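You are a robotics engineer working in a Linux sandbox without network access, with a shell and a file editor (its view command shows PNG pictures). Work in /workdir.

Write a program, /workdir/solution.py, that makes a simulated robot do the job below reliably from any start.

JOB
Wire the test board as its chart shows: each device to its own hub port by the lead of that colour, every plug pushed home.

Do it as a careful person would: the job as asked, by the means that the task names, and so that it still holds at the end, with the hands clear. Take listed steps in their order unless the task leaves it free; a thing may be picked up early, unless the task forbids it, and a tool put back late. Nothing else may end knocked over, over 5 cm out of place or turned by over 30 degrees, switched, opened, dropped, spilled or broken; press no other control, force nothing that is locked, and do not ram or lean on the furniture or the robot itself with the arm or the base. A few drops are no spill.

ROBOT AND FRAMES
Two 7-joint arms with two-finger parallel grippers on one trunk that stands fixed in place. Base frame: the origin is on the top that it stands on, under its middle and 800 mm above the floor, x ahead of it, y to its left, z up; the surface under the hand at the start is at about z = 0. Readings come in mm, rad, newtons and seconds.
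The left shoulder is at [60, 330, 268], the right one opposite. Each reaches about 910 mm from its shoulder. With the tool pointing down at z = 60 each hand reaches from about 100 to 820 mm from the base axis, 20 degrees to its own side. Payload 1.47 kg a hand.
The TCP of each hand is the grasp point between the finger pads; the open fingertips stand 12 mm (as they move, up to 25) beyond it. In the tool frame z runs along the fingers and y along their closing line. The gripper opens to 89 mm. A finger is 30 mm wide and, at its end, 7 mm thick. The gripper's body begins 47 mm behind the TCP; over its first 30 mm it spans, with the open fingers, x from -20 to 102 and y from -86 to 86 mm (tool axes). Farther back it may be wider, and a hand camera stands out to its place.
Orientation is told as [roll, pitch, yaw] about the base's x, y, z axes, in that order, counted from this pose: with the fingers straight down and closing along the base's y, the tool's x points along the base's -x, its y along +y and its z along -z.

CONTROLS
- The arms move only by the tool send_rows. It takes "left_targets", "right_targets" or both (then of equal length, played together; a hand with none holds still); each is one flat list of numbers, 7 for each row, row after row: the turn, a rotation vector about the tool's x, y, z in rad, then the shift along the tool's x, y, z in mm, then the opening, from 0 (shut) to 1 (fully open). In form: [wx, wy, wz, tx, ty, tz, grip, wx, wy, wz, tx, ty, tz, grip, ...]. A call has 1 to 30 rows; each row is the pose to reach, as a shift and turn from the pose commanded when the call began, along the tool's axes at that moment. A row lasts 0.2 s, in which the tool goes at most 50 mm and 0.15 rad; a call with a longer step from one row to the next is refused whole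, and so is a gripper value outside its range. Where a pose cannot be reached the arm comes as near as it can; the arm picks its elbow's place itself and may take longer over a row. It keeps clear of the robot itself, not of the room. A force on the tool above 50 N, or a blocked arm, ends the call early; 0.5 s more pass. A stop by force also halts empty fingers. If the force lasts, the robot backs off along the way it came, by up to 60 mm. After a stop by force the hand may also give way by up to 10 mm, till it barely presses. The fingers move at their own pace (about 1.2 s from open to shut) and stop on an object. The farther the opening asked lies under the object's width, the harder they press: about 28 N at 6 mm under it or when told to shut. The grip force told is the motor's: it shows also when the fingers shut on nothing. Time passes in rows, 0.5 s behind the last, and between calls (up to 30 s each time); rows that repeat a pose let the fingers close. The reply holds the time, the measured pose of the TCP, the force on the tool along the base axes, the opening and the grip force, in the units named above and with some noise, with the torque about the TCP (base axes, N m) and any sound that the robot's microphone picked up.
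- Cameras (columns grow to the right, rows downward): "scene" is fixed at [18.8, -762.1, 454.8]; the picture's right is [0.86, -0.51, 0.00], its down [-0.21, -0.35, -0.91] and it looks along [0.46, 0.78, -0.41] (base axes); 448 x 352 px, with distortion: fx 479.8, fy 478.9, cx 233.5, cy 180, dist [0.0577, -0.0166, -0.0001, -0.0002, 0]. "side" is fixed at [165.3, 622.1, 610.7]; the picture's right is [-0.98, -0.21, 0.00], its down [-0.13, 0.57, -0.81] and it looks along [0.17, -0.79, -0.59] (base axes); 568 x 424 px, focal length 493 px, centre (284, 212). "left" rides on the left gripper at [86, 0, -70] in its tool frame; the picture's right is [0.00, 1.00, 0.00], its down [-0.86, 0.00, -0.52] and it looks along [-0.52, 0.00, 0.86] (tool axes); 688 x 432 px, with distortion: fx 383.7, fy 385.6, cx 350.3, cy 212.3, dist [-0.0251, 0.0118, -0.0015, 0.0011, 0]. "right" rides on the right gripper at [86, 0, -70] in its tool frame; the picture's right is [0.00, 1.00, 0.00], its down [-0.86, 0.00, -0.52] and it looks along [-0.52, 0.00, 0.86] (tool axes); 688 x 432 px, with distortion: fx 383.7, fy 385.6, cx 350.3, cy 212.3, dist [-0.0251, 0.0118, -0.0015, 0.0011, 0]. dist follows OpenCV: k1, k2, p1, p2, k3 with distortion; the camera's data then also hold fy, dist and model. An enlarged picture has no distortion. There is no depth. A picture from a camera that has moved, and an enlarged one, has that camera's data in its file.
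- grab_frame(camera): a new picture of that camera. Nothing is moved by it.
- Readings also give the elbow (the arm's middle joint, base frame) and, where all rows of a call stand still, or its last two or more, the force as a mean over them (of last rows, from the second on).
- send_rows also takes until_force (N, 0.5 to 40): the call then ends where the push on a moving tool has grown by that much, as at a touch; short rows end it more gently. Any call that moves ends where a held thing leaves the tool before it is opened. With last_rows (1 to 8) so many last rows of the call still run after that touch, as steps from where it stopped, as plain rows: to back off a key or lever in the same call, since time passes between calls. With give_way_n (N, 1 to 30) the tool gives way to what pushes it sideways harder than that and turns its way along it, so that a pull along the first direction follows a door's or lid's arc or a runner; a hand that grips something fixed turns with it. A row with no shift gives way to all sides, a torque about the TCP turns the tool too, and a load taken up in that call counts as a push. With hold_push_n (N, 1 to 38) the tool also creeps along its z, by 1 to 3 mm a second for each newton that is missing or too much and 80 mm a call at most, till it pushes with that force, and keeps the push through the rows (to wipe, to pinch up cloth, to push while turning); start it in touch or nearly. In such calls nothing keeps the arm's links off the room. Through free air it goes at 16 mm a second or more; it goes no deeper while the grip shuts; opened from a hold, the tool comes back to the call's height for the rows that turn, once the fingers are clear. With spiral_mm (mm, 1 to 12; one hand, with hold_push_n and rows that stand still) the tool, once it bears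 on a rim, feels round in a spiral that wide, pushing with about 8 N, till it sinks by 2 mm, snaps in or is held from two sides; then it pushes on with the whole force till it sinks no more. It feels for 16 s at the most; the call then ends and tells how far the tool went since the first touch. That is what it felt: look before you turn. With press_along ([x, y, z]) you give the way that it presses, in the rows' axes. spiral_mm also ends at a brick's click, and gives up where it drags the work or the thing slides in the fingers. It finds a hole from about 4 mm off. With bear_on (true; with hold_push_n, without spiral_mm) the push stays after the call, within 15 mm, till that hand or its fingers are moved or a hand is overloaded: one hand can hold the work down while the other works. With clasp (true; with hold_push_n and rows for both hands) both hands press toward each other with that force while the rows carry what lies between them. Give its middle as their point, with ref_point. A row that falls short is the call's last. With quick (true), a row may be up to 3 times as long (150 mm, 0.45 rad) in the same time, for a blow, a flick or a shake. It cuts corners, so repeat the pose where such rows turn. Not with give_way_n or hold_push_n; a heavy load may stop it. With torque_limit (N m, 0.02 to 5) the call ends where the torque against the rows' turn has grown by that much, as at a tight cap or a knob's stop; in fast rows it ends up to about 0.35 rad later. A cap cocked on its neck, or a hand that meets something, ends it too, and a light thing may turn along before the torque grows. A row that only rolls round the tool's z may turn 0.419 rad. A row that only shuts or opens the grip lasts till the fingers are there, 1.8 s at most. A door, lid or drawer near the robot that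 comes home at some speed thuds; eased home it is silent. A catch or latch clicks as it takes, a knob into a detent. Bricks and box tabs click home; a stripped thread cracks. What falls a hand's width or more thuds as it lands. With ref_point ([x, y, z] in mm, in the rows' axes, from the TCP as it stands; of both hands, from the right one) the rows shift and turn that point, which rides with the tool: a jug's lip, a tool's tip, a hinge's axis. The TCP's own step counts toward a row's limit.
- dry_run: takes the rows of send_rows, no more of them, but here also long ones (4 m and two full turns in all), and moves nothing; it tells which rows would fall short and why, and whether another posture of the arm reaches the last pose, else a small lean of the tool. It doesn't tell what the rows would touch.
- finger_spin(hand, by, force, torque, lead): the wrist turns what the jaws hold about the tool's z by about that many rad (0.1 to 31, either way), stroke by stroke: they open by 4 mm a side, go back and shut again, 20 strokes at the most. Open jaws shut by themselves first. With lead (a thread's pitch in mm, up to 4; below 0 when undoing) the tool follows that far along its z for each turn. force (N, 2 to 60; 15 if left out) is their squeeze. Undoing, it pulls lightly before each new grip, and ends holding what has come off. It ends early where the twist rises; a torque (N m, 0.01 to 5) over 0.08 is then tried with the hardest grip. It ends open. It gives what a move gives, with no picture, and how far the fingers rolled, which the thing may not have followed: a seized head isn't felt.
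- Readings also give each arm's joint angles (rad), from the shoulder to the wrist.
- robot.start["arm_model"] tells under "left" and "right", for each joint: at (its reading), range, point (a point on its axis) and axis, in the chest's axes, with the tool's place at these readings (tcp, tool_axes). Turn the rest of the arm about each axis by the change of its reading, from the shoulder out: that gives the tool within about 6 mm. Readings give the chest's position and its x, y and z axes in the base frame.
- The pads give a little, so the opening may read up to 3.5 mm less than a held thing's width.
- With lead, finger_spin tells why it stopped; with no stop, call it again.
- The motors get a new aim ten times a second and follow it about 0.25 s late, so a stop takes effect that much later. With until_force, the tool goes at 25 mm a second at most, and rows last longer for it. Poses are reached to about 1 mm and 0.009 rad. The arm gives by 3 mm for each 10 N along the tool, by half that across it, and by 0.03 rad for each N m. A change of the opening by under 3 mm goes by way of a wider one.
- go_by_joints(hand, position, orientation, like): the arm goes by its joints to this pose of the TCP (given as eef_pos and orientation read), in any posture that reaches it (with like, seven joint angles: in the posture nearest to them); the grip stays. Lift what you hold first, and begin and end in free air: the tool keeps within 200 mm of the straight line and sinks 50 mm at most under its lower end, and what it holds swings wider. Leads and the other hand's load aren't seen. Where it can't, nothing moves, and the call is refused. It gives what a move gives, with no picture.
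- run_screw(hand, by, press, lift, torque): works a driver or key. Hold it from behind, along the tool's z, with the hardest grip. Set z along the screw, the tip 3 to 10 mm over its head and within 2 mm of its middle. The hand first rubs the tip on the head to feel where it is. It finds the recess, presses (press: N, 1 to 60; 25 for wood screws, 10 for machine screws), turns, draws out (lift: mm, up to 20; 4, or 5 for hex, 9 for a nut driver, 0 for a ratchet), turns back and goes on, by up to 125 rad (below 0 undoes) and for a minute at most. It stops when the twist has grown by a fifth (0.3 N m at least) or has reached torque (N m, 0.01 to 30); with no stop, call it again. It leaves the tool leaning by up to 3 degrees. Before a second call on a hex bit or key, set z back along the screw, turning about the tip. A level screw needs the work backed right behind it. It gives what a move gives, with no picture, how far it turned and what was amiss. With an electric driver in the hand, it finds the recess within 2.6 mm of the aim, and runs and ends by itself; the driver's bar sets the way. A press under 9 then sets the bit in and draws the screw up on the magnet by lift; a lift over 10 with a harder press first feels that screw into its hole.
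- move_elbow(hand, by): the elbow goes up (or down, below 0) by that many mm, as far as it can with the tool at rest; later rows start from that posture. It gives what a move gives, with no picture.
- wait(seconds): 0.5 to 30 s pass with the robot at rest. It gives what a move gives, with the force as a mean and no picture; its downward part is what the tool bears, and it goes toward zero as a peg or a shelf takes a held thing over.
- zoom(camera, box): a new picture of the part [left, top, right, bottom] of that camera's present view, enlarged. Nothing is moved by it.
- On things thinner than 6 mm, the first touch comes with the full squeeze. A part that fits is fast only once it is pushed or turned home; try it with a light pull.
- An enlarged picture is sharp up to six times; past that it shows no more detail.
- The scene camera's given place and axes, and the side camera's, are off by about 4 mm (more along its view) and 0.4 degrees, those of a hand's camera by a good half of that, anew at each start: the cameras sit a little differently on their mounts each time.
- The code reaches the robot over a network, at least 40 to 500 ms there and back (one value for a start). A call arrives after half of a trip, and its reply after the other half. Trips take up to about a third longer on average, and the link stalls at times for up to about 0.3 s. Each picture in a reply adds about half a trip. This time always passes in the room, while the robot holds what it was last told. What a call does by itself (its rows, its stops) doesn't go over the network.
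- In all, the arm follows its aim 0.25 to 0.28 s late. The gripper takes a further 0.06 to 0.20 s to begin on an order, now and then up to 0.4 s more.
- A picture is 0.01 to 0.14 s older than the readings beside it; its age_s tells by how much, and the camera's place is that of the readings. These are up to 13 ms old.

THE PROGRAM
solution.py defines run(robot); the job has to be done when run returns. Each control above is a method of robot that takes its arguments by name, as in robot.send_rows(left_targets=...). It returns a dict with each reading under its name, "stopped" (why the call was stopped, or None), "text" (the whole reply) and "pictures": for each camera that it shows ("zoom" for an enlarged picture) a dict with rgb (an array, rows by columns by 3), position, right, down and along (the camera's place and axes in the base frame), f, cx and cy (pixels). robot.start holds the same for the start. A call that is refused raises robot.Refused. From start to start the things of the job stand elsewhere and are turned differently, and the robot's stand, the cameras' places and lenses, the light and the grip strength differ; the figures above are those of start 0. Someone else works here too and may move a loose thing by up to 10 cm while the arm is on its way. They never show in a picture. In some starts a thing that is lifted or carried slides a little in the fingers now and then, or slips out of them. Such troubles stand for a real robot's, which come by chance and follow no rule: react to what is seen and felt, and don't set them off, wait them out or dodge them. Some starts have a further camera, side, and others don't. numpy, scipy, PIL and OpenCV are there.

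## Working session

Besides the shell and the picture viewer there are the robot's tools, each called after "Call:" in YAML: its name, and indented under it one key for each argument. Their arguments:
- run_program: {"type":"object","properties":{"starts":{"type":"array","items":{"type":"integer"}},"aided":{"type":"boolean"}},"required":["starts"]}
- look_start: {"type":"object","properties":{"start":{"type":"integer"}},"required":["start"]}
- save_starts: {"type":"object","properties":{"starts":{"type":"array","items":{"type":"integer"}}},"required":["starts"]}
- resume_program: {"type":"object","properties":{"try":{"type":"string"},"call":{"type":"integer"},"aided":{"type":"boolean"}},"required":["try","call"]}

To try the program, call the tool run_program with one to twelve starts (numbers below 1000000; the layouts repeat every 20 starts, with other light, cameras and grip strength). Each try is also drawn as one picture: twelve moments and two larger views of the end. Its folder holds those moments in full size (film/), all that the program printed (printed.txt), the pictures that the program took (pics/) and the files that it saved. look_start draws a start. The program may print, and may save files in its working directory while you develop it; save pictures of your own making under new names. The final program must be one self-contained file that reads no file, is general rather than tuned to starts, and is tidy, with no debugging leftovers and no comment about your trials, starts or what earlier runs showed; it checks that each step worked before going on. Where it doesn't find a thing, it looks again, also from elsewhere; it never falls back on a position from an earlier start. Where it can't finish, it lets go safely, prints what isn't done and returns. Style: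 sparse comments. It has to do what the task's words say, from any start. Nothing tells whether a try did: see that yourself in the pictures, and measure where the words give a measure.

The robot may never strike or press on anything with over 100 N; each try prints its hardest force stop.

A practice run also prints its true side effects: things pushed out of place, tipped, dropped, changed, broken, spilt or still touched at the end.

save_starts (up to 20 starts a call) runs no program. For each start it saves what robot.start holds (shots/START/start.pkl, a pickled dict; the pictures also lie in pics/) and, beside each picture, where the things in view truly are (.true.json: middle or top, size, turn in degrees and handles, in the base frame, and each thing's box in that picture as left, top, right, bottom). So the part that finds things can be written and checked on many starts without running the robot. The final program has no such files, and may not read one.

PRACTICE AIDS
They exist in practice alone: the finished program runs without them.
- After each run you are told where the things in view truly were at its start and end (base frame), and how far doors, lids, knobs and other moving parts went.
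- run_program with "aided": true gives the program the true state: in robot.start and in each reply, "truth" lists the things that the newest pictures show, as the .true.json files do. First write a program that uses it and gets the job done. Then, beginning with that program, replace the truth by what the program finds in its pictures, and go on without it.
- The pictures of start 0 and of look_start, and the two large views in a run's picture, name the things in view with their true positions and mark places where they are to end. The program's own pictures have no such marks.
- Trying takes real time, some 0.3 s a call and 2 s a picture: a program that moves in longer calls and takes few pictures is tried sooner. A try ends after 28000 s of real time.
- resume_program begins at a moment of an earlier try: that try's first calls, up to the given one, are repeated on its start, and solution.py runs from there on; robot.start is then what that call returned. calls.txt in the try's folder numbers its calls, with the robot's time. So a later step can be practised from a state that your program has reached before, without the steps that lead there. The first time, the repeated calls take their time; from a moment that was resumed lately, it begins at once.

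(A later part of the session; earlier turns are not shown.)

```bash
cd /workdir && cat src/a_head.py src/b_board.py src/c_table.py
```

```text
"""Wires the test board as its chart shows.

The right hand finds the sockets, calibrates its camera on them and reads the chart. Then it wires lead by
lead: it lifts the lead clear by one plug, lays the other end on a free spot, and pushes both plugs home.
Lengths are in mm, angles in rad.
"""
import collections
import itertools

import cv2
import numpy as np
from scipy import ndimage
from scipy.optimize import least_squares, linear_sum_assignment
from scipy.spatial import cKDTree
from scipy.spatial.transform import Rotation

UP = np.array([0., 0., 1.])
TOOL_DOWN = np.diag([-1., 1., -1.])
CAMERA_AT = np.array([86., 0., -70.])
CAMERA_TILT = 0.544
RIGHT_SHOULDER, LEFT_SHOULDER = np.array([60., -330., 268.]), np.array([60., 330., 268.])
FULL_OPENING = 89.
FINGERTIP = 25.
COLOURS = ("red", "yellow", "green", "blue")

# A plug, along its axis from the middle of its body.
HALF_WIDTH, HALF_BODY, PIN_TIP, SLEEVE_END = 7., 15., 25., -27.
LEAD_LENGTH, CABLE_RADIUS = 410., 2.2
GRIP_DEPTH = 1.5
HOLE_RADIUS, RING_RADIUS, USUAL_SOCKET_HEIGHT, DEVICE_HEIGHT = 3.3, 8.5, 40., 90.

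LEFT_PARKED, RIGHT_HOME = np.array([300., 420., 420.]), np.array([300., -150., 390.])
RIGHT_POSTURE = [1., -.5, 0., 2.1, .1, 1.65, -2.2]
KEEP_OFF = ((LEFT_SHOULDER, 235.), (RIGHT_SHOULDER, 190.), (np.zeros(3), 185.))
SURVEY_STATIONS = ((175, -170, .27), (235, 0, .15), (175, 170, .27))
SURVEY_SHIFTS = ((0, 0), (-30, 55), (25, -55))
HOVER, CARRY, ARC_MARGIN = 95., 100., 35.
TOLERANCES = (5, 40, 150)

# Heights of a held plug, each with how far back it has gone: while its lead is peeled off, and laid down.
HANGING_HEIGHT, HANGING_OFFSET = 525., 64.
PEEL = ((40, 10), (80, 32), (120, 62), (160, 98), (220, 125), (320, 95))
LAY = ((HANGING_HEIGHT, -15), (475, -15), (425, 40), (330, 135), (240, 230))


class Trouble(Exception):
    """The job can't go on."""


class Mishap(Exception):
    """A step failed; the job goes on from a new look."""


def tool_axes(roll=0., pitch=0., yaw=0.):
    return Rotation.from_euler("xyz", [roll, pitch, yaw]).as_matrix() @ TOOL_DOWN


def heading(yaw):
    return np.array([np.cos(yaw), np.sin(yaw), 0.])


def wrap(angle):
    return (angle + np.pi) % (2 * np.pi) - np.pi


def turn(axes, goal_axes):
    return Rotation.from_matrix(axes.T @ goal_axes).as_rotvec()


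class View:
    """A hand camera's picture; `mount` is the shift and turn of the camera against its given place."""

    def __init__(self, picture, tool_at, tool, mount=np.zeros(6)):
        self.picture, self.tool_at, self.tool = picture, tool_at, tool
        self.rgb = np.ascontiguousarray(picture["rgb"][..., :3])
        u, _, vt = np.linalg.svd(np.array([picture["right"], picture["down"], picture["along"]], float))
        self.axes = u @ vt @ Rotation.from_rotvec(tool @ mount[3:]).as_matrix().T
        self.at = np.asarray(picture["position"], float) + tool @ mount[:3]
        self.focal = np.array([picture["f"], picture.get("fy", picture["f"])], float)
        self.centre = np.array([picture["cx"], picture["cy"]], float)
        self.dist = np.array(picture.get("dist", np.zeros(5)), float)

    def remounted(self, mount):
        return View(self.picture, self.tool_at, self.tool, mount)

    def project(self, points):
        q = (np.asarray(points, float) - self.at) @ self.axes.T
        depth = np.maximum(q[..., 2], 1.)
        x, y = np.clip(q[..., 0] / depth, -2, 2), np.clip(q[..., 1] / depth, -2, 2)
        k1, k2, p1, p2, k3 = self.dist
        r = x * x + y * y
        gain = 1 + r * (k1 + r * (k2 + r * k3))
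        bent = [x * gain + 2 * p1 * x * y + p2 * (r + 2 * x * x), y * gain + 2 * p2 * x * y + p1 * (r + 2 * y * y)]
        return np.stack(bent, -1) * self.focal + self.centre

    def rays(self, pixels):
        flat = (np.asarray(pixels, float).reshape(-1, 1, 2) - self.centre) / self.focal
        flat = cv2.undistortPoints(flat, np.eye(3), self.dist).reshape(-1, 2)
        return np.c_[flat, np.ones(len(flat))] @ self.axes

    def at_height(self, pixels, z):
        rays = self.rays(pixels)
        return self.at + rays * ((z - self.at[2]) / rays[:, 2:])

    def sees(self, points, margin=0.):
        pixels = self.project(points)
        size = np.array(self.rgb.shape[1::-1]) - 1.
        return np.all((pixels >= margin) & (pixels <= size - margin), -1)

    def sample(self, points, image=None):
        """The picture, or an image of its size, at a 2D array of points in space."""
        pixels = self.project(points).astype(np.float32)
        return cv2.remap(self.rgb if image is None else image, pixels[..., 0], pixels[..., 1], cv2.INTER_LINEAR)

    def detail(self, point, yaw):
        """Pixels to the square mm on an upright face at that point."""
        way = point - self.at
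        return self.focal.prod() * (way @ heading(yaw)) / np.linalg.norm(way) ** 3

    def box_round(self, points):
        pixels = self.project(points)
        size = self.rgb.shape[1::-1]
        return [int(v) for v in np.r_[np.clip(pixels.min(0), 0, size), np.clip(pixels.max(0), 0, size)]]


def upright_plane(middle, yaw, half_width, below, above, step):
    """Points of an upright plane that faces against `yaw`, laid out as one sees it from the front."""
    right = np.arange(-half_width, half_width + step / 2, step)
    up = np.arange(above, -below - step / 2, -step)
    return middle - right[None, :, None] * heading(yaw + np.pi / 2) + up[:, None, None] * UP


def brightness(rgb):
    return rgb.astype(np.float32) @ np.array([.35, .5, .15], np.float32)


def peaks(score, least, spacing):
    rows, cols = np.nonzero((score == ndimage.maximum_filter(score, spacing)) & (score > least))
    order = np.argsort(-score[rows, cols])
    return rows[order], cols[order]


def socket_likeness(grey, step):
    """Correlation of a front view with a dark hole in a light ring."""
    n = int(RING_RADIUS / step) + 1
    radius = np.hypot(*np.mgrid[-n:n + 1, -n:n + 1]) * step
    weight = (radius < RING_RADIUS - 1.2) / np.maximum(radius, HOLE_RADIUS)
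    weight = (weight / weight.sum()).astype(np.float32)
    pattern = np.clip((radius - HOLE_RADIUS) / 2.4 + .5, 0, 1)
    pattern -= (pattern * weight).sum()
    pattern /= np.sqrt((pattern ** 2 * weight).sum())
    mean = cv2.filter2D(grey, -1, weight)
    spread = np.maximum(cv2.filter2D(grey * grey, -1, weight) - mean ** 2, 0) + (.1 * mean + 2) ** 2
    return cv2.filter2D(grey, -1, (pattern * weight).astype(np.float32)) / np.sqrt(spread)


def find_socket_row(view):
    """Rough places of the best straight row of sockets, from left to right."""
    best, best_total = np.zeros((0, 3)), 0.
    for ahead in (215., 245., 280., 320., 365.):
        middle = np.array([view.at[0] + ahead, view.at[1], USUAL_SOCKET_HEIGHT])
        plane = upright_plane(middle, 0., 420., 110., 90., .7)
        score = socket_likeness(brightness(view.sample(plane)), .7) * view.sees(plane, 6)
        rows, cols = (index[:30] for index in peaks(score, .55, 25))
        if len(rows) < 4:
            continue
        spots = view.at_height(view.project(plane[rows, cols]), USUAL_SOCKET_HEIGHT)
        for a, b in itertools.combinations(spots, 2):
            run = b - a
            if abs(run[1]) < 100 or abs(run[0]) > .6 * abs(run[1]):
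                continue
            on_line = np.nonzero(abs((spots - a) @ np.cross(UP, run)) < 3 * np.linalg.norm(run))[0][:8]
            total = (score[rows, cols][on_line] - .4).sum()
            if total > best_total:
                best, best_total = spots[on_line], total
    return best[np.argsort(-best[:, 1])]


def sight_socket(view, near, yaw, reach=11.):
    """The pixel of the socket that lies near the given point, or None."""
    step = .25
    plane = upright_plane(near, yaw, reach + 9, reach + 9, reach + 9, step)
    score = socket_likeness(brightness(view.sample(plane)), step)
    edge = int(9 / step)
    inner = score[edge:-edge, edge:-edge]
    row, col = np.array(np.unravel_index(inner.argmax(), inner.shape)) + edge
    if score[row, col] < .7 or not view.sees(plane[row - 30:row + 31:30, col - 30:col + 31:30], 1).all():
        return None
    top = np.clip(score[row - 4:row + 5, col - 4:col + 5] - score[row, col] + .04, 0, None)
    return view.project((plane[row - 4:row + 5, col - 4:col + 5] * top[..., None]).sum((0, 1)) / top.sum())


def row_yaw(sockets):
    run = sockets[0] - sockets[-1]
    return float(np.arctan2(-run[0], run[1]))


def adjust(views, sockets, mount):
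    """Fits the sockets' places and the camera's mount to all sightings; also gives their mean miss in px."""
    yaw = row_yaw(sockets)
    sightings = []
    for view in views:
        pixels = [sight_socket(view.remounted(mount), socket, yaw) for socket in sockets]
        seen = [i for i, pixel in enumerate(pixels) if pixel is not None]
        if seen:
            sightings.append((view, seen, np.array([pixels[i] for i in seen])))
    counts = np.bincount([i for _, seen, _ in sightings for i in seen], minlength=len(sockets))

    def misses(values):
        places = values[6:].reshape(-1, 3)
        return [(view.remounted(values[:6]).project(places[seen]) - pixels).ravel() for view, seen, pixels in sightings]

    def residuals(values):
        places = values[6:].reshape(-1, 3)
        off_row = places - places.mean(0)
        return np.r_[np.concatenate(misses(values)) / .25, values[:3] / 2.5, values[3:6] / .005,
                     off_row @ heading(row_yaw(places)) / .5, off_row[:, 2] / .5, (places - sockets).ravel() / 50]

    if not sightings:
        return sockets, mount, counts, np.inf
    scale = np.r_[np.ones(3), np.full(3, .003), np.ones(sockets.size)]
    fit = least_squares(residuals, np.r_[mount, sockets.ravel()], x_scale=scale, loss="soft_l1", f_scale=2.).x
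    return fit[6:].reshape(-1, 3), fit[:6], counts, float(np.abs(np.concatenate(misses(fit))).mean())


def hub_ports(sockets):
    """Indices of the four sockets that stand closest together."""
    first = min(range(len(sockets) - 3), key=lambda i: np.linalg.norm(sockets[i + 3] - sockets[i]))
    return list(range(first, first + 4))


def words(grey):
    """The words of a line of print, each with a narrow margin and with the height of its letters."""
    contrast = abs(grey - np.median(grey[[0, -1]]))
    ink = contrast > np.percentile(contrast, 97) / 2
    rows = np.nonzero(ink.mean(1) > .08)[0]
    if len(rows) < 8:
        raise Trouble("a label of the chart can't be read")
    height, margin = np.ptp(rows) + 1, (np.ptp(rows) + 1) // 5
    cols = np.nonzero(ink[rows].any(0))[0]
    runs = np.split(cols, np.nonzero(np.diff(cols) > .33 * height)[0] + 1)
    padded = np.pad(grey, margin, constant_values=np.median(grey[[0, -1]]))
    return [(padded[rows[0]:rows[-1] + 2 * margin + 1, run[0]:run[-1] + 2 * margin + 1], height)
            for run in runs if np.ptp(run) > .5 * height]


def print_likeness(wanted, face):
    """How well all the wanted words are found on a face, in letters of one size."""
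    best = 0.
    for size in np.geomspace(10, 40, 36):
        scaled = [cv2.resize(word, None, fx=size / height, fy=size / height, interpolation=cv2.INTER_AREA)
                  for word, height in wanted]
        if scaled and all(np.less(word.shape, face.shape).all() for word in scaled):
            best = max(best, np.mean([cv2.matchTemplate(face, word, cv2.TM_CCOEFF_NORMED).max() for word in scaled]))
    return best


def chart_rows(view, sockets):
    """For each colour, the two ends of its line on the chart, on a plane behind the sockets."""
    yaw = row_yaw(sockets)
    plane = upright_plane(sockets.mean(0) + 90 * heading(yaw), yaw, 300., -50., 380., 1.)
    shares = colour_shares(view.sample(plane))
    rows = {}
    for colour, share in zip(COLOURS, shares):
        labels, _ = ndimage.label(ndimage.binary_opening(share > .5, np.ones((2, 9))))
        lines = [(r, c) for r, c in ndimage.find_objects(labels) if c.stop - c.start > 5.5 * (r.stop - r.start)
                 and c.stop - c.start > 80]
        if lines:
            r, c = max(lines, key=lambda box: box[1].stop - box[1].start)
            rows[colour] = plane[(r.start + r.stop) // 2, [c.start, c.stop - 1]]
    if len(rows) < len(COLOURS) or np.ptp([(ends - sockets[0]) @ heading(yaw + np.pi / 2)
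                                           for ends in rows.values()], axis=0).max() > 8:
        raise Trouble("the chart's four lines aren't all in view")
    return rows


def read_chart(chart_view, face_views, sockets):
    """For each colour, the indices of its hub port and of its device's socket."""
    rows, yaw = chart_rows(chart_view, sockets), row_yaw(sockets)
    left = heading(yaw + np.pi / 2)
    ports = hub_ports(sockets)
    devices = [i for i in range(len(sockets)) if i not in ports]

    def face(i):
        plane = upright_plane(sockets[i], yaw, 18 if i in ports else 34, -7, 42, .5)
        views = [view for view in face_views if view.sees(plane[::20, ::20]).all()] or face_views
        return brightness(max(views, key=lambda view: view.detail(sockets[i], yaw)).sample(plane))

    faces = [face(i) for i in range(len(sockets))]
    port_scores, device_scores = [], []
    for start, end in (rows[colour] for colour in COLOURS):
        unit = np.linalg.norm(end - start) / 130
        port, device = (words(brightness(chart_view.sample(upright_plane(middle, yaw, half * unit, 9.5 * unit, 9.5 * unit, .25))))
                        for middle, half in ((start + 25 * unit * left, 22), (end - 56 * unit * left, 52)))
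        port_scores.append([print_likeness(port[-1:], faces[i]) for i in ports])
        device_scores.append([print_likeness(device, faces[i]) for i in devices])
    choices = []
    for scores in map(np.array, (port_scores, device_scores)):
        chosen = linear_sum_assignment(-scores)
        if scores[chosen].min() < .68:
            raise Trouble("the chart's labels don't match those of the board")
        choices.append(chosen[1])
    return {colour: (ports[port], devices[device]) for colour, port, device in zip(COLOURS, *choices)}

def ramp(value, low, high):
    return np.clip((value - low) / (high - low), 0, 1)


def tints(rgb):
    top = rgb.max(-1) + 15
    return (rgb[..., 0] - rgb[..., 1]) / top, (rgb[..., 1] - rgb[..., 2]) / top


def colour_shares(rgb):
    """How much each pixel shows of each lead colour."""
    rg, gb = tints(cv2.GaussianBlur(rgb.astype(np.float32), (0, 0), .7))
    # Violet glare takes the warmth out of what lies in it.
    warmth = gb - .6 * np.minimum(tints(cv2.medianBlur(rgb, 71).astype(np.float32))[1] + .15, 0)
    red = ramp(rg, .2, .55) * ramp(warmth, .2, .1)
    yellow = ramp(warmth, .02, .36) * ramp(rg, .44, .34) * ramp(rg, -.2, -.1)
    green = ramp(rg, 0., -.34) * ramp(gb - rg, -.05, .1)
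    blue = ramp(rg, .05, -.11) * ramp(gb, -.1, -.3) * ramp(rg - gb, .03, .13)
    # Green on a violet table has a blue fringe.
    blue *= 1 - cv2.dilate(ramp(green, .2, .5), np.ones((5, 5)))
    return np.stack([red, yellow, green, blue])


def level_distance(a, b):
    return np.linalg.norm((a - b)[..., :2], axis=-1)


def grid(*axes):
    return np.array(list(itertools.product(*axes)), float)


def box_corners(low, high):
    return grid(*zip(low, high))


PLUG_BOX = box_corners([-HALF_BODY - 3, -8.5, -8.5], [HALF_BODY + 2, 8.5, 8.5])
PLUG_TOP = grid(np.arange(SLEEVE_END, PIN_TIP, 2.), np.linspace(-1, 1, 5), [1.])
PLUG_TOP[:, 1:] *= np.select([PLUG_TOP[:, :1] < -HALF_BODY, PLUG_TOP[:, :1] > HALF_BODY], [4.5, 2.5], HALF_WIDTH)


def coloured_spots(sight):
    """Points of a plug that show its colour to an eye in that direction, and their areas as seen."""
    along, across = np.linspace(-13.8, 13.8, 15), np.linspace(-5.8, 5.8, 7)
    end = grid([np.sign(sight[0]) * HALF_BODY], across, across)
    depth, radius = (np.arange(12.), np.linspace(5.2, 3.4, 12)) if sight[0] < 0 else (np.arange(10.), 2.5)
    off_axis = end[:, None, 1:] + depth[:, None] * sight[1:] / max(abs(sight[0]), .01)
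    faces = [end[(np.linalg.norm(off_axis, axis=2) > radius).all(1)],
             grid(along, [np.sign(sight[1]) * 6.7], across), grid(along, across, [6.7])]
    cable = grid(SLEEVE_END - np.arange(1., 10., 2.), [-1.1, 1.1], [0.])
    areas = np.r_[np.repeat(abs(sight), [len(face) for face in faces]), np.full(len(cable), np.hypot(*sight[1:]))]
    return np.concatenate(faces + [cable]), areas / areas.sum()


class Plug:
    """A plug by the middle of its body; `rise` lifts the pin."""

    def __init__(self, colour, at, yaw, rise=0., match=0.):
        self.colour, self.at, self.yaw, self.rise, self.match = colour, np.array(at, float), wrap(yaw), rise, match
        along = heading(yaw) * np.cos(rise) + UP * np.sin(rise)
        self.axes = np.array([along, heading(yaw + np.pi / 2), UP * np.cos(rise) - heading(yaw) * np.sin(rise)])

    def place(self, points):
        return self.at + np.asarray(points, float) @ self.axes

    def point(self, along):
        return self.at + along * self.axes[0]


class ColourView:
    """A view's lead colours, and which of its pixels the fingers leave free."""

    def __init__(self, view, opening):
        self.view, self.shares = view, colour_shares(view.rgb)
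        self.free = np.ones(view.rgb.shape[:2], np.float32)
        reach = FINGERTIP if opening < 60 else 14.
        for side in (-1, 1):
            finger = box_corners([-16, side * opening / 2, -40], [17, side * (opening / 2 + 10), reach])
            links = box_corners([-16, side * opening / 2, -40], [17, side * (opening / 2 + 32), reach - 50])
            self.blank(view.tool_at + np.r_[finger, links] @ view.tool.T)

    def blank(self, corners):
        """Takes a known body out of what is left to explain."""
        cv2.fillConvexPoly(self.free, cv2.convexHull(self.view.project(corners).round().astype(np.int32)), 0.)

    def shows(self, point):
        return self.view.sees(point, 5) and self.free[tuple(self.view.project(point)[::-1].astype(int))] > 0

    def matcher(self, near):
        """A function that tells how well a plug, and variants of its pose, fit the picture."""
        view, index = self.view, COLOURS.index(near.colour)
        distance = np.linalg.norm(near.at - view.at)
        votes = (2 * self.shares[index] - 1) * (1 - np.delete(self.shares, index, 0).max(0)) * self.free
        votes = cv2.GaussianBlur(votes, (0, 0), .6 * view.focal[0] / distance)

        def match(plug, changes):
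            sight = view.at - plug.at
            spots, areas = coloured_spots(plug.axes @ sight / np.linalg.norm(sight))
            turned = spots + np.cross(changes[:, None, 3:], spots)
            points = plug.place(changes[:, None, :3] + turned)
            return view.sample(points, votes) @ areas * (distance / np.linalg.norm(points[:, 0] - view.at, axis=1)) ** .5

        return match


def climb(plug, score, steps):
    """The best pose near the plug's; `steps` are its first shifts and turns along the plug's axes."""
    changes = grid(*[(0, -step, step) if step else (0,) for step in steps])
    for _ in range(24):
        scores = score(plug, changes)
        best = changes[scores.argmax()]
        plug = Plug(plug.colour, plug.place(best[:3]), plug.yaw + best[5], plug.rise - best[4], scores.max())
        if not best.any():
            changes = changes / 2
            if changes.max() < .1:
                break
    return plug


def fit_plug(looks, near, any_yaw=False, flat=True):
    """The plug pose near the given one that fits the looks best; it is taken to lie flat unless they object."""
    matchers = [look.matcher(near) for look in looks if look.shows(near.at)]
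    if not matchers:
        return Plug(near.colour, near.at, near.yaw)

    def score(plug, changes):
        lift = plug.at[2] + changes[:, 2] - HALF_WIDTH
        return np.mean([match(plug, changes) for match in matchers], 0) - flat * np.where(lift < 0, -.03, .002) * lift

    steps = [2., 2., 2. * (len(matchers) > 1), 0, 0, .12]
    if any_yaw:
        changes = grid([-5, 0, 5], [-3, 0, 3], [0], [0], [0], [0])
        near = max((Plug(near.colour, near.at, yaw) for yaw in np.arange(-np.pi, np.pi, np.pi / 10)),
                   key=lambda plug: score(plug, changes).max())
        near = climb(near, score, steps)
        back = climb(Plug(near.colour, near.at, near.yaw + np.pi), score, np.multiply(steps, .25))
        return max(near, back, key=lambda plug: plug.match)
    return climb(near, score, steps)


class Table:
    """What lies in front of the board: plugs (the seated ones by socket), points of the cables, and small things."""

    def __init__(self, looks, board, seated):
        self.looks, self.board, self.seated = looks, board, seated
        for look in looks:
            look.blank(board.faces())
            for plug in seated.values():
                look.blank(plug.place(PLUG_BOX))
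        self.loose = {colour: self.find_plugs(colour, 2 - sum(plug.colour == colour for plug in seated.values()))
                      for colour in COLOURS}
        self.plugs = list(itertools.chain(seated.values(), *self.loose.values()))
        for look in looks:
            for plug in self.plugs:
                look.blank(plug.place(PLUG_BOX))
        self.cables, self.blobs = {}, []
        for colour in COLOURS:
            self.trace(colour)
        self.things = [blob for blob in self.blobs if sum(level_distance(blob, other) < 10 for other in self.blobs) > 1
                       and all(level_distance(blob, plug.at) > 35 for plug in self.plugs)]

    def evidence(self, colour, blur):
        """For each look, an image of the colour's share and of where that can be told."""
        index, images = COLOURS.index(colour), []
        for look in self.looks:
            known = cv2.erode(look.free * (1 - np.delete(look.shares, index, 0).max(0)), np.ones((2, 2)))
            images.append(np.dstack([cv2.GaussianBlur(look.shares[index] * look.free, (0, 0), blur), known]))
        return images

    def agreement(self, points, images):
        """How well the looks agree that the colour is at these points, and how many can tell."""
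        shares, known = np.moveaxis([look.view.sample(points, image) for look, image in zip(self.looks, images)], -1, 0)
        witnesses = known.sum(0)
        return np.exp((np.log(shares + .04) * known).sum(0) / (witnesses + 1e-6)), witnesses

    def find_plugs(self, colour, wanted):
        if not wanted:
            return []
        gaps, sides = np.mgrid[6:400:2., -480:480:2.]
        cells = self.board.point(gaps[..., None], sides[..., None], 0.)
        images, heights, layers = self.evidence(colour, 3.), (9., 22., 36.), []
        for z in heights:
            agreed, witnesses = self.agreement(cells + z * UP, images)
            layers.append(agreed * (witnesses > (.5 if z < 10 else 1.5)) - .002 * (z - heights[0]))
        level, thick = np.argmax(layers, 0), cv2.GaussianBlur(np.max(layers, 0), (0, 0), 1.2)
        found = []
        for row, col in list(zip(*peaks(thick, .42, 7)))[:wanted + 4]:
            near = Plug(colour, cells[row, col] + (heights[level[row, col]] - 2) * UP, 0.)
            if all(level_distance(near.at, other.at) > 12 for other in found):
                found.append(fit_plug(self.looks, near, any_yaw=True))
            if sum(plug.match > .7 for plug in found) >= wanted:
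                break
        kept = []
        for plug in sorted(found, key=lambda plug: -plug.match):
            if plug.match > .4 and all(level_distance(plug.at, other.at) > 12 for other in kept):
                plug.at[2] = HALF_WIDTH if plug.at[2] < HALF_WIDTH + 2.6 else plug.at[2] - .7
                kept.append(plug)
        return kept[:wanted]

    def trace(self, colour):
        """Finds the height of each middle pixel of a cable by the other looks."""
        images, heights, found = self.evidence(colour, .8), np.arange(2., 80., 2.), [np.zeros((0, 3))]
        for look, image in zip(self.looks, images):
            share, view = image[..., 0], look.view
            labels, _ = ndimage.label(ndimage.binary_dilation(share > .3, iterations=2))
            for label, box in enumerate(ndimage.find_objects(labels), 1):
                part = (labels[box] == label) & (share[box] > .3)
                if max(part.shape) < 30 and ndimage.distance_transform_edt(part).max() > 3.5:
                    middle = np.argwhere(part).mean(0) + [box[0].start, box[1].start]
                    self.blobs.append(view.at_height(middle[::-1], 6.)[0])
                    share[box][labels[box] == label] = 0
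            rows, cols = np.nonzero((share > .3) & (share > .93 * cv2.dilate(share, np.ones((3, 3)))))
            if not len(rows):
                continue
            rays = view.rays(np.c_[cols, rows])
            points = view.at + rays[:, None] * ((heights - view.at[2]) / rays[:, 2:])[..., None]
            agreed, witnesses = self.agreement(points, images)
            score = agreed / share[rows, cols, None] * (witnesses > 1.5)
            near_best = score > .88 * score.max(1, keepdims=True)
            level = near_best.argmax(1)
            level += np.argmax(np.take_along_axis(score, np.minimum(level[:, None] + np.arange(3), len(heights) - 1), 1), 1)
            chosen = np.arange(len(rows)), np.minimum(level, len(heights) - 1)
            found.append(points[chosen][score[chosen] > .7])
        points = np.concatenate(found)
        self.cables[colour] = points[cKDTree(points).query_ball_point(points, 4., return_length=True) >= 7]

    def room(self, points, moving):
        """How far the points are from all that lies here, but for the moving plugs and their cable."""
        bodies = [cable for colour, cable in self.cables.items() if colour != moving[0].colour]
        bodies += [plug.place(PLUG_TOP) for plug in self.plugs if plug not in moving]
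        bodies += [thing + 20 * heading(yaw)[None] for thing in self.things for yaw in range(6)]
        return cKDTree(np.concatenate(bodies + [np.zeros((1, 3))])[:, :2]).query(points[..., :2])[0]


class Board:
    def __init__(self, sockets):
        self.sockets, self.yaw = sockets, row_yaw(sockets)
        self.middle, self.half_length = (sockets[0] + sockets[-1]) / 2, np.linalg.norm(sockets[0] - sockets[-1]) / 2
        self.inward, self.left = heading(self.yaw), heading(self.yaw + np.pi / 2)
        sides = np.linspace(-1, 1, 81) * (self.half_length + 85)
        self.spots = self.point(*grid(np.arange(70, 201, 10), sides, [HALF_WIDTH]).T[..., None])

    def point(self, gap, side, z):
        """The point that far before the sockets, left of the row's middle and above the table."""
        return self.middle * [1, 1, 0] - gap * self.inward + side * self.left + z * UP

    def faces(self):
        """Corners of the room that the devices take up."""
        corners = box_corners([0, -self.half_length - 45, 0], [-90, self.half_length + 45, DEVICE_HEIGHT])
        return self.point(*corners.T[..., None])

    def gap(self, points):
        return (self.middle - points) @ self.inward

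    def side(self, points):
        return (points - self.middle) @ self.left

    def home(self, colour, socket):
        return Plug(colour, self.sockets[socket] - HALF_BODY * self.inward, self.yaw)

    def spanned(self, pairs, points, margin):
        """Which points lie within the arcs that leads make between these pairs of sockets."""
        within = np.zeros(np.shape(points)[:-1], bool)
        back = np.maximum(self.gap(points) - HALF_BODY + SLEEVE_END, 0)
        for pair in pairs:
            ends = self.side(self.sockets[list(pair)])
            half = np.ptp(ends) / 2
            depth = .96 * np.sqrt(max((LEAD_LENGTH / 2) ** 2 - half ** 2, 0))
            within |= np.hypot((self.side(points) - ends.mean()) / (half + margin), back / (depth + margin)) < 1
        return within
```

```bash
cd /workdir && cat src/d_hand.py src/e_plan.py
```

```text
class Hand:
    """One arm. Rows count from the commanded pose, which is tracked here and drawn toward the measured one."""

    def __init__(self, robot, side):
        self.robot, self.side, self.reading = robot, side, robot.start
        self.aim, self.aim_axes, self.opening = self.at, self.axes, min(self.width, FULL_OPENING)
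        self.mount, self.sounds = np.zeros(6), ""

    @property
    def at(self):
        return np.array(self.reading[self.side + "_eef_pos"], float)

    @property
    def axes(self):
        return tool_axes(*self.reading[self.side + "_orientation"])

    @property
    def tips(self):
        return self.at + FINGERTIP * self.axes[:, 2]

    @property
    def width(self):
        return float(self.reading[self.side + "_grip_width"])

    @property
    def force(self):
        return np.linalg.norm(self.reading[self.side + "_wrist_force"])

    @property
    def joints(self):
        return np.array(self.reading[self.side + "_joint angles"], float)

    def trust_reading(self, share=1.):
        self.aim = self.aim + share * (self.at - self.aim)
        self.aim_axes = self.aim_axes @ Rotation.from_rotvec(share * turn(self.aim_axes, self.axes)).as_matrix()

    def targets(self, poses):
        rows = [np.r_[turn(self.aim_axes, axes), (at - self.aim) @ self.aim_axes, self.opening / FULL_OPENING]
                for at, axes in poses]
        return {self.side + "_targets": np.concatenate(rows).tolist()}

    def steps(self, path, step, angle):
        poses, (at, axes) = [], (self.aim, self.aim_axes)
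        for goal, goal_axes in path:
            rotation = turn(axes, goal_axes)
            count = int(max(1, np.ceil(np.linalg.norm(goal - at) / step), np.ceil(np.linalg.norm(rotation) / angle)))
            poses += [(at + share * (goal - at), axes @ Rotation.from_rotvec(share * rotation).as_matrix())
                      for share in np.arange(1, count + 1) / count]
            at, axes = poses[-1]
        return poses

    def reaches(self, path):
        return "fall short" not in self.robot.dry_run(**self.targets(self.steps(path, 100., .3)[-30:]))["text"]

    def follow(self, path, step=45., rest=0, opening=None, **options):
        """Goes through the poses of the path and tells whether it got to the end."""
        self.opening = self.opening if opening is None else opening
        poses = self.steps(path, step, .13)
        poses += poses[-1:] * rest
        for first in range(0, len(poses), 30):
            rows = poses[first:first + 30]
            self.reading = self.robot.send_rows(**self.targets(rows), **options)
            self.aim, self.aim_axes = rows[-1]
            self.sounds += "".join(line for line in self.reading["text"].splitlines() if line.startswith("heard"))
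            DEBUG("move", self, options)
            if self.reading["stopped"] or "hold_push_n" in options or "out of reach" in self.reading["text"]:
                self.trust_reading()
                return False
        if self.force < 3:
            self.trust_reading(.5)
        return True

    def move(self, at, axes=None, **options):
        return self.follow([(np.asarray(at, float), self.aim_axes if axes is None else axes)], **options)

    def grip(self, opening):
        self.move(self.aim, opening=opening)

    def take_posture(self, joints):
        try:
            self.reading = self.robot.go_by_joints(hand=self.side, position=self.at.tolist(), like=joints,
                                                   orientation=self.reading[self.side + "_orientation"])
        except self.robot.Refused:
            return
        self.trust_reading()
        DEBUG("posture", self.joints)

    def picture(self):
        reply = self.robot.grab_frame(camera=self.side)
        DEBUG("picture", self, reply)
        return View(reply["pictures"][self.side], self.at, self.axes, self.mount)

    def look(self, camera_at, target, lift=0.):
        """A picture from that place, with the target `lift` below its middle."""
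        way = target - camera_at
        axes = tool_axes(0., CAMERA_TILT - np.arctan2(np.hypot(*way[:2]), -way[2]) - lift, np.arctan2(way[1], way[0]))
        self.move(camera_at - axes @ CAMERA_AT, axes, rest=2)
        return self.picture()


class Grasp:
    """How the fingers take a plug: `along` it from its middle, `skew` off its yaw, with `slack` to spare."""

    def __init__(self, plug, along=-5., skew=0., slack=11.):
        self.plug, self.along, self.skew, self.slack = plug, along, skew, slack
        self.yaw, self.opening = plug.yaw + skew, 2 * HALF_WIDTH / np.cos(skew) + 30 * np.tan(abs(skew)) + slack
        self.tips, self.axes = plug.point(along) - GRIP_DEPTH * UP, tool_axes(yaw=self.yaw)
        self.at = self.tips + FINGERTIP * UP
        self.above, self.offset = self.at + HOVER * UP, np.array([along, 0., FINGERTIP - GRIP_DEPTH])

    def of(self, plug):
        return Grasp(plug, self.along, self.skew, self.slack)

    def holding(self, plug):
        """The tool's pose that has the held plug at the place of this one."""
        return plug.place(self.offset), tool_axes(yaw=plug.yaw)

    def in_the_way(self, points):
        """Which points the fingers would meet, or shut in, on their way down."""
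        ahead, aside, depth = ((points - self.tips) @ self.axes).T
        return (abs(ahead) < 17) & (abs(aside) < self.opening / 2 + np.where(depth > -10, 8, 15)) & (depth < -1)

    def clears(self, board):
        half = self.opening / 2
        parts = [box_corners([-15, -half - 14, 0], [15, half + 14, 58]),
                 box_corners([-15, -half - 45, 58], [15, half + 45, 72]), box_corners([-20, -62, 72], [102, 62, 73])]
        corners = self.tips + np.concatenate(parts) * [1, 1, -1] @ self.axes.T
        return not np.any((board.gap(corners) < 3) & (corners[:, 2] < DEVICE_HEIGHT))


def obstacles(table, plug):
    """Points on the tops of all that lies about a plug, but for its own cable's end."""
    points = [other.place(PLUG_TOP) for other in table.plugs if other is not plug]
    points += [other.place(grid(SLEEVE_END - np.arange(0., 20.), [-2, 2], [1]))
               for other in table.seated.values() if other is not plug]
    for colour, cable in table.cables.items():
        along, aside, above = ((cable - plug.at) @ plug.axes.T).T
        own = (colour == plug.colour) & (along < 20) & (along > -45) & (abs(aside) < 8) & (above < 8)
        points += [cable[~own] + side * CABLE_RADIUS * plug.axes[1] + CABLE_RADIUS * UP for side in (-1, 1)]
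    points = np.concatenate(points)
    return points[level_distance(points, plug.at) < 70]


def grasps(table, plug, tolerance):
    """Ways to take the plug with at most so many points in their way, the best first."""
    points, ways = obstacles(table, plug), []
    toward_board = np.sign(wrap(table.board.yaw - plug.yaw))
    for along, skew, slack in itertools.product((-5., -10.), (0., .17, .34), (11., 5.)):
        grasp = Grasp(plug, along, toward_board * skew, slack)
        count = grasp.in_the_way(points).sum()
        if count <= tolerance and grasp.clears(table.board):
            ways.append((count + 2 * (along != -5) + 20 * skew + (slack != 11), grasp))
    return [grasp for _, grasp in sorted(ways, key=lambda way: way[0])]


def lead_orders(table, chart):
    """Orders for the loose leads, first those that lay least of them under leads that are wired."""
    board = table.board
    loose = [colour for colour in COLOURS if table.loose[colour] and not set(chart[colour]) & set(table.seated)]

    def burial(colour, later):
        arcs = [pair for other, pair in chart.items() if other != colour and other not in later]
        plugs = np.array([plug.at for plug in table.loose[colour]])
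        lead, open_spots = np.r_[plugs, table.cables[colour]], board.spots[~board.spanned(arcs, board.spots, ARC_MARGIN)]
        way_out = level_distance(plugs[:, None], open_spots).min(initial=300) * board.spanned(arcs, plugs, ARC_MARGIN).all()
        snares = any(level_distance(lead, thing).min() < 60 for thing in table.things)
        share = board.spanned(arcs, lead, 15).mean()
        return share + (share > .03) * (.3 + 3 * snares) + way_out / 200

    costs = {(colour, later): burial(colour, later) for colour in loose for count in range(len(loose))
             for later in map(frozenset, itertools.combinations(set(loose) - {colour}, count))}
    return sorted(itertools.permutations(loose),
                  key=lambda order: sum(costs[colour, frozenset(order[i + 1:])] for i, colour in enumerate(order)))


def resting_place(table, plug, near, arcs=()):
    """A free place to lay a plug down, near the given point and outside these arcs."""
    board = table.board
    spots = board.spots[~board.spanned(arcs, board.spots, ARC_MARGIN + 6)]
    if not len(spots):
        return None
    room = np.min([table.room(spots + along * board.inward, [plug]) for along in (-25, 0, 20)], 0)
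    spot = spots[np.argmax(np.minimum(room, 45) - .12 * level_distance(spots, near))]
    way = spot - plug.point(-150)
    return Plug(plug.colour, spot, board.yaw + np.clip(wrap(np.arctan2(way[1], way[0]) - board.yaw), -.5, .5))


def landing(table, colour, pair):
    """The socket for a lead's held plug, and the place with most room for its other plug."""
    board, best = table.board, []
    moving = [plug for plug in table.plugs if plug.colour == colour]
    for socket, other in (pair, pair[::-1]):
        spans = board.side(board.spots) - board.side(board.sockets[socket])
        sense = np.sign(board.side(board.sockets[other]) - board.side(board.sockets[socket]))
        fit = (sense * spans > 130) & (sense * spans < 290) & (board.gap(board.spots) > 95)
        for spot, span in zip(board.spots[fit], spans[fit]):
            best.append((socket, other, Plug(colour, spot, board.yaw + 1.4 * np.arcsin(span / LEAD_LENGTH))))
    room = table.room(np.array([[plug.point(along) for along in (-35, 0, 30)] for _, _, plug in best]), moving).min(1)
    way = [level_distance(plug.at, board.sockets[other] - 110 * board.inward) for _, other, plug in best]
    socket, _, plug = best[np.argmax(np.minimum(room, 65) - .15 * np.array(way))]
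    return socket, plug


def leaning(tips, yaw):
    """The pose with the fingertips at that point; the tool leans outward where it can't reach upright."""
    out = (tips - RIGHT_SHOULDER) * [1, 1, 0]
    far = np.linalg.norm(out)
    lean = np.clip((np.hypot(far - 76, tips[2]) - 580) / 200, 0, .9)
    axes = Rotation.from_rotvec(lean * np.cross(out / far, UP)).as_matrix() @ tool_axes(yaw=yaw)
    return tips - FINGERTIP * axes[:, 2], axes


def drawn_back(start, yaw, back, z):
    """The point that far behind `start` at that height, or as far as the robot's own body leaves room."""
    for distance in np.arange(back, 0, -3):
        point = start - distance * heading(yaw)
        if all(level_distance(point, body) > radius for body, radius in KEEP_OFF):
            return np.r_[point[:2], z]
    return np.r_[start[:2] - min(back, 0) * heading(yaw)[:2], z]


def lifting_path(table, grasp, start, arcs):
    """Peels the cable off the table without dragging it, till the other plug hangs free."""
    board, plug = table.board, grasp.plug
    path = [leaning(drawn_back(start, plug.yaw, back, start[2] + rise), grasp.yaw) for rise, back in PEEL]
    other = next((other for other in table.loose[plug.colour] if other is not plug), plug)
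    over = other.at + 40 * board.inward
    # A plug within a wired lead's arc is drawn out backward.
    back = max(220 - board.gap(over), 50) if board.spanned(arcs, other.at, 0) else 50
    return path + [leaning(drawn_back(over, board.yaw, back, 410), board.yaw),
                   leaning(drawn_back(over, board.yaw, back - 30, HANGING_HEIGHT), board.yaw)]


def laying_path(board, start, place):
    """Brings the hanging plug over its place, sets it down and pays the cable out behind it."""
    over = place.point(9) + HANGING_OFFSET * board.inward
    points = [drawn_back(over, place.yaw, back, z) for z, back in LAY]
    return [leaning(point, board.yaw) for point in [*np.linspace(start, points[0], 6)[1:], *points[1:]]]
```

```bash
cd /workdir && cat src/f_job.py; cat dev/build.py dev/sub.py dev/off.py dev/show.py
```

```text
class Job:
    def __init__(self, robot):
        self.robot, self.hand = robot, Hand(robot, "right")
        self.board = self.chart = self.table = None
        self.latched, self.pressed = set(), set()
        self.misses, self.moved_aside = [], collections.Counter()

    def get_ready(self):
        left = Hand(self.robot, "left")
        left.follow([(np.r_[min(left.at[0], 380), left.at[1], 390], left.axes), (LEFT_PARKED, tool_axes())])
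        self.hand.move(np.r_[RIGHT_HOME[0], np.clip(self.hand.at[1], -400, -150), RIGHT_HOME[2]], tool_axes())
        if abs(self.hand.joints[-1] - RIGHT_POSTURE[-1]) > np.pi:
            self.hand.take_posture(RIGHT_POSTURE)

    def find_board(self):
        """Finds the sockets and calibrates the hand's camera on them; gives the views that it took."""
        hand = self.hand
        for x, y, z in ((180, -80, 330), (170, 30, 380), (200, -170, 390), (150, -60, 430)):
            views = [hand.look(np.array([x, y, z], float), np.array([x + 275, y, USUAL_SOCKET_HEIGHT]))]
            sockets = find_socket_row(views[0])
            if len(sockets) < 2 * len(COLOURS):
                continue
            board = Board(sockets)
            for gap, side, z, toward, lift in ((170, 150, 330, 130, -.12), (165, 160, 250, 160, .08), (185, 170, 190, 30, .08),
                                               (215, 0, 180, 0, .2), (185, -130, 190, -20, .08), (165, -130, 250, -150, .08),
                                               (165, -100, 330, -100, -.12)):
                views.append(hand.look(board.point(gap, side, z), board.point(0, toward, USUAL_SOCKET_HEIGHT), lift))
            for _ in range(2):
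                sockets, mount, counts, miss = adjust(views, sockets, hand.mount)
                hand.mount = mount if miss < 1 else hand.mount
            DEBUG("board", sockets, mount, counts, miss)
            if counts.min() >= 3 and miss < .5:
                self.board = Board(sockets)
                return [view.remounted(mount) for view in views]
        raise Trouble("the board's sockets weren't found")

    def learn_chart(self, face_views):
        board = self.board
        for gap, side, z in ((255, 0, 370), (290, 40, 390), (225, -30, 340), (255, 70, 330)):
            view = self.hand.look(board.point(gap, side, z), board.point(-95, side / 2, 240), .15)
            try:
                self.chart = read_chart(view, face_views, board.sockets)
                return
            except Trouble as trouble:
                reason = trouble
        raise reason

    def survey(self, attempt):
        """Looks at the table from three places, which differ from attempt to attempt."""
        hand, board = self.hand, self.board
        back, aside = SURVEY_SHIFTS[attempt % len(SURVEY_SHIFTS)]
        looks, seated = [], {}
        for gap, side, pitch in SURVEY_STATIONS[::1 if board.side(hand.at) < 0 else -1]:
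            hand.move(board.point(gap + back, side + aside, 370), tool_axes(0., pitch, board.yaw), opening=FULL_OPENING, rest=1)
            looks.append(ColourView(hand.picture(), hand.width))
            if side == 0 and (abs(hand.joints[2]) > .6 or abs(hand.joints[0] - RIGHT_POSTURE[0]) > .8):
                hand.take_posture(RIGHT_POSTURE)
        for colour, pair in self.chart.items():
            for socket in pair:
                home = board.home(colour, socket)
                plug = fit_plug(looks, home, flat=False)
                along, aside, above = home.axes @ (plug.at - home.at)
                DEBUG("seat?", colour, socket, round(plug.match, 2), np.array([along, aside, above]))
                if plug.match > (0 if socket in self.latched else .4) and -11 < along < 5 and abs(aside) < 4 and abs(above) < 7:
                    seated[socket] = plug
                if socket not in seated or along + above / 2 < (-4.5 if socket in self.pressed else -2.6):
                    self.latched.discard(socket)
        self.table = Table(looks, board, seated)
        DEBUG("table", self.table)

    def arcs(self):
        """The pairs of sockets that are joined."""
        return [pair for pair in self.chart.values() if set(pair) <= set(self.table.seated)]

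    def missed(self, plug):
        return sum(other.colour == plug.colour and level_distance(other.at, plug.at) < 15 for other in self.misses)

    def choose(self, plugs, tolerance):
        """The grasp for the handiest of these plugs, or None."""
        def bother(plug):
            return (2 * self.missed(plug) + (plug.at[2] > HALF_WIDTH) + self.board.spanned(self.arcs(), plug.at, 10)
                    + self.board.side(plug.at) / 500)

        for plug in sorted(plugs, key=bother):
            if self.missed(plug) < 2 + tolerance // 20:
                ways = grasps(self.table, plug, tolerance)
                skip = self.missed(plug) % max(len(ways), 1)
                for grasp in ways[skip:] + ways[:skip]:
                    if self.hand.reaches([(grasp.above + 60 * UP, grasp.axes), (grasp.at, grasp.axes)]):
                        return grasp
        return None

    def guarded(self, path, step=20., limit=4.):
        """Goes along the path unless something is in the way or holds the lead back."""
        if not self.hand.follow(path, step, until_force=limit):
            self.latched.clear()
            raise Mishap("the hand was stopped")

    def holds_plug(self):
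        return abs(self.hand.width - 2 * HALF_WIDTH) < 1.3

    def take(self, grasp):
        """Looks closely and grips the plug."""
        hand, plug = self.hand, grasp.plug
        self.misses.append(plug)
        if not hand.follow([(grasp.above + 60 * UP, grasp.axes), (grasp.above, grasp.axes)], opening=grasp.opening, rest=2):
            raise Mishap("the plug is out of reach")
        close = fit_plug([ColourView(hand.picture(), hand.width)], plug)
        DEBUG("close", plug, close, grasp)
        if close.match < .4 or np.linalg.norm(close.at - plug.at) > 6:
            raise Mishap("the plug isn't where it was seen")
        made = grasp.of(close if plug.at[2] < 30 else Plug(plug.colour, close.at, plug.yaw))
        hand.move(made.at + 50 * UP, made.axes)
        self.guarded([(made.at + 12 * UP, made.axes)], step=5., limit=3.)
        hand.trust_reading()
        self.guarded([(made.at, made.axes)], step=4., limit=3.)
        hand.grip(0.)
        if not self.holds_plug():
            hand.grip(grasp.opening)
            raise Mishap("the plug isn't held")
        grasp.offset += np.array([heading(made.yaw), np.zeros(3), UP]) @ (hand.at - made.at)
        return grasp

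    def let_go(self):
        hand = self.hand
        hand.move(hand.at, opening=hand.opening)
        hand.grip(max(hand.opening, 24.))
        back = self.board.inward * (self.board.gap(hand.at) < 30)
        hand.follow([(hand.aim - 3 * back, hand.aim_axes), (hand.aim - 6 * back + 70 * UP, hand.aim_axes)], step=20.)

    def raised(self):
        """The hand's pose lifted over the seated plugs and clear of the devices."""
        hand = self.hand
        at = hand.aim + max(CARRY - hand.aim[2], 0.) * UP
        return at - max(0., 50 - self.board.gap(at)) * self.board.inward, hand.aim_axes

    def lay_down(self, grasp, place):
        hand = self.hand
        at, axes = grasp.holding(place)
        if not hand.follow([self.raised(), (at + 60 * UP, axes)], step=20., until_force=7.):
            at, axes = np.r_[self.raised()[0][:2], at[2]], hand.aim_axes
        hand.move(at + UP, axes, step=8., until_force=3.)
        self.let_go()

    def push_home(self, home, axes):
        """Pushes the held plug into the socket before it; tells whether it went in."""
        hand, inward = self.hand, self.board.inward
        hand.sounds = ""
        if not hand.move(home - 4 * inward, axes, step=2., until_force=10.):
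            hand.move(hand.at - inward)
            hand.move(hand.aim, rest=2, hold_push_n=22, spiral_mm=5, press_along=[-1, 0, 0])
            if "snap" not in hand.sounds and (home - hand.at) @ inward > 5:
                return False
        if "snap" not in hand.sounds:
            hand.move(hand.aim + ((home - hand.aim) @ inward + 8) * inward, step=2., until_force=25.)
        DEBUG("seated", hand.sounds, hand.at - home)
        return "snap" in hand.sounds or (home - hand.at) @ inward < 5

    def plug_in(self, grasp, socket):
        hand, inward = self.hand, self.board.inward
        home, axes = grasp.holding(self.board.home(grasp.plug.colour, socket))
        self.guarded([self.raised(), (np.r_[(home - 30 * inward)[:2], CARRY], axes), (home - 24 * inward, axes)], step=12.)
        hand.move(home - 18 * inward, step=3., rest=1)
        hand.trust_reading()
        if not self.holds_plug():
            raise Mishap("the plug was lost")
        if not self.push_home(home, axes):
            hand.move(hand.at - 15 * inward, step=4.)
            raise Mishap("the plug didn't find its socket")
        self.let_go()
        self.pressed.discard(socket)
        if "snap" in hand.sounds:
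            self.latched.add(socket)

    def seated_grasp(self, socket):
        seen = self.table.seated[socket]
        home = self.board.home(seen.colour, socket)
        return Grasp(Plug(seen.colour, home.point(min((seen.at - home.at) @ home.axes[0] + 1, 0)), home.yaw), along=-7., slack=9.)

    def press(self, socket):
        """Takes a plug that stands in its socket and pushes it till it stops."""
        hand, inward = self.hand, self.board.inward
        grasp = self.take(self.seated_grasp(socket))
        home, _ = grasp.holding(self.board.home(grasp.plug.colour, socket))
        hand.move(hand.aim + ((home - hand.aim) @ inward + 8) * inward, step=2., until_force=25.)
        DEBUG("pressed", socket, hand.at - home)
        if (home - hand.at) @ inward < 2.5:
            self.latched.add(socket)
            self.pressed.add(socket)
        self.let_go()

    def connect(self, grasp, socket=None):
        """Takes the plug to the socket; with none given, first lifts its lead out and lays it anew."""
        table, board, hand = self.table, self.board, self.hand
        plug, near = grasp.plug, grasp.plug.at
        self.take(grasp)
        try:
            if plug.at[2] > 30 and board.gap(plug.at) < 30:
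                hand.move(hand.aim - 22 * board.inward, step=2., until_force=20.)
            if socket is None:
                socket, place = landing(table, plug.colour, self.chart[plug.colour])
                DEBUG("landing", socket, place.at, round(place.yaw, 2))
                self.guarded(lifting_path(table, grasp, hand.tips, self.arcs()))
                self.guarded(laying_path(board, hand.tips, place))
                table.plugs = [other for other in table.plugs if other.colour != plug.colour] + [place]
                near = board.sockets[socket] - 90 * board.inward
            self.plug_in(grasp, socket)
        except Mishap:
            if hand.width > CABLE_RADIUS:
                self.lay_down(grasp, resting_place(table, plug, near))
            raise

    def move_aside(self, order):
        """Lays a plug out of the way where wiring the first lead would leave a later one none to take it by."""
        table, board = self.table, self.board
        for i, colour in enumerate(order[1:], 1):
            plugs = table.loose[colour]
            soon, in_the_end = (self.arcs() + [self.chart[other] for other in order[:count]] for count in (1, i))
            if self.moved_aside[colour] > 1 or not all(board.spanned(soon, plug.at, ARC_MARGIN) for plug in plugs):
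                continue
            places = [(plug, resting_place(table, plug, plug.at, in_the_end)) for plug in plugs]
            places = [(level_distance(plug.at, place.at), plug, place) for plug, place in places if place]
            for way, plug, place in sorted(places, key=lambda entry: entry[0])[:1]:
                grasp = self.choose([plug], TOLERANCES[0]) if way < 190 else None
                if grasp:
                    DEBUG("STEP aside", colour, plug.at, place.at)
                    self.moved_aside[colour] += 1
                    self.lay_down(self.take(grasp), place)
                    return True
        return False

    def advance(self, patient):
        """Does the next step, if it sees one; while `patient`, only one that undoes nothing and touches nothing else."""
        table = self.table
        empty = {colour: [socket for socket in pair if socket not in table.seated] for colour, pair in self.chart.items()}
        begun = [colour for colour in COLOURS if len(empty[colour]) == 1]
        for tolerance in TOLERANCES[:1 if patient else None]:
            for colour in begun:
                grasp = self.choose(table.loose[colour], tolerance)
                if grasp:
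                    DEBUG("STEP second", colour, grasp.plug.at, empty[colour])
                    self.connect(grasp, empty[colour][0])
                    return True
            if begun and patient:
                return False
            for socket, plug in table.seated.items():
                if plug.colour in begun and self.missed(plug) < 2:
                    DEBUG("STEP unplug", socket)
                    self.connect(self.seated_grasp(socket))
                    return True
            tried = set()
            for order in lead_orders(table, self.chart):
                if order and order[0] not in tried:
                    tried.add(order[0])
                    grasp = self.choose(table.loose[order[0]], tolerance)
                    if grasp:
                        DEBUG("STEP first", order, grasp.plug.at)
                        if not self.move_aside(order):
                            self.connect(grasp)
                        return True
        for socket in set(table.seated) - self.latched:
            DEBUG("STEP press", socket)
            self.press(socket)
            return True
        return False

    def wire(self):
        idle = 0
        for _ in range(45):
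            self.survey(idle)
            if len(self.latched) == len(self.board.sockets):
                return
            try:
                idle = 0 if self.advance(patient=idle == 0) else idle + 1
            except Mishap as mishap:
                DEBUG("MISHAP", mishap)
                self.let_go()
            if idle > len(SURVEY_SHIFTS):
                raise Trouble("no plug that is left can be taken")
        raise Trouble("too many attempts failed")

    def undone(self):
        if not self.chart:
            return "no lead is wired"
        colours = [colour for colour, pair in self.chart.items() if not set(pair) <= self.latched]
        return "not wired for certain: " + ", ".join(colours)


def run(robot):
    job = Job(robot)
    try:
        job.get_ready()
        job.learn_chart(job.find_board())
        job.wire()
        print("All four leads are wired as the chart shows, every plug pushed home.")
    except (Trouble, robot.Refused) as trouble:
        print(f"Stopped, {trouble}; {job.undone()}.")
import sys,glob,re
# build.py final | dev [tail]
src=''.join(open(f).read() for f in sorted(glob.glob('/workdir/src/*.py')))
if sys.argv[1]=='final':
    src=''.join(l for l in src.splitlines(True) if not l.strip().startswith('DEBUG('))
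else:
    src+=open('/workdir/dev/dbg.py').read()+open('/workdir/dev/draw.py').read()
    for f in sys.argv[2:]: src+='\n\n'+open(f).read()
compile(src,'solution','exec')
open('/workdir/solution.py','w').write(src); print(len(src.splitlines()),'lines')
def sub(f,a,b):
    f='/workdir/'+f; s=open(f).read(); assert s.count(a)==1,(f,a,s.count(a)); open(f,'w').write(s.replace(a,b))
import sys,glob,json,os,pickle
sys.path.insert(0,'/workdir')
src=''.join(open(f).read() for f in sorted(glob.glob('/workdir/src/*.py')))
exec(compile(src,'sol','exec'))
M=np.array([[0,1,0],[-np.cos(.544),0,-np.sin(.544)],[-np.sin(.544),0,np.cos(.544)]])
def loadpic(f,mount=np.zeros(6)):
    p=json.load(open(f[:-4]+'.json')); p['rgb']=cv2.imread(f)[:,:,::-1].copy()
    A=np.array([p['right'],p['down'],p['along']]); T=A.T@M
    return View(p,np.array(p['position'])-T@CAMERA_AT,T,mount)
def pics(d): return [f for f in sorted(glob.glob(d+'/pics/*.png')) if '000_' not in f]
def save(name,im): cv2.imwrite('/workdir/v/'+name+'.png',np.ascontiguousarray(im[...,::-1]) if im.ndim==3 else im)
np.set_printoptions(suppress=True,precision=2,linewidth=200)
def DEBUG(*a): pass
def runviews(d):
    out=[]
    for n,f in enumerate(pics(d),1):
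        if not os.path.exists(d+'/pic%03d.pkl'%n): break
        m=pickle.load(open(d+'/pic%03d.pkl'%n,'rb')); out.append((f,m))
    return out
def mkview(f,m):
    p=json.load(open(f[:-4]+'.json')); p['rgb']=cv2.imread(f)[:,:,::-1].copy()
    return View(p,m['at'],m['axes'],m['mount'])
def plugerr(p,truth):
    ts=[t for t in truth if t['name']==p.colour+' plug']
    if not ts: return '%s ?'%p.colour[0]
    t=min(ts,key=lambda t:np.linalg.norm(p.at-t['centre']))
    return '%s %.2f %s %.0f'%(p.colour[0],p.match,np.round(p.point(-1)-t['centre']).astype(int),np.degrees(wrap(p.yaw-np.radians(t['yaw']+90))))
import sys,cv2,numpy as np
# usage: show.py out cols scale files...
out,cols,sc=sys.argv[1],int(sys.argv[2]),float(sys.argv[3])
ims=[cv2.imread(f) for f in sys.argv[4:]]
H,W=ims[0].shape[:2]
r=[]
for f,i in zip(sys.argv[4:],ims):
    k=min(W/i.shape[1],H/i.shape[0])*sc
    i=cv2.resize(i,None,fx=k,fy=k,interpolation=cv2.INTER_AREA if k<1 else cv2.INTER_CUBIC)
    c=np.zeros((int(H*sc)+1,int(W*sc)+1,3),np.uint8); c[:i.shape[0],:i.shape[1]]=i[:c.shape[0],:c.shape[1]]
    cv2.putText(c,f.split('/')[-1][:-4],(3,14),0,0.5,(0,255,255),1); r.append(c)
while len(r)%cols: r.append(r[0]*0)
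cv2.imwrite(out,np.vstack([np.hstack(r[i:i+cols]) for i in range(0,len(r),cols)]))
```

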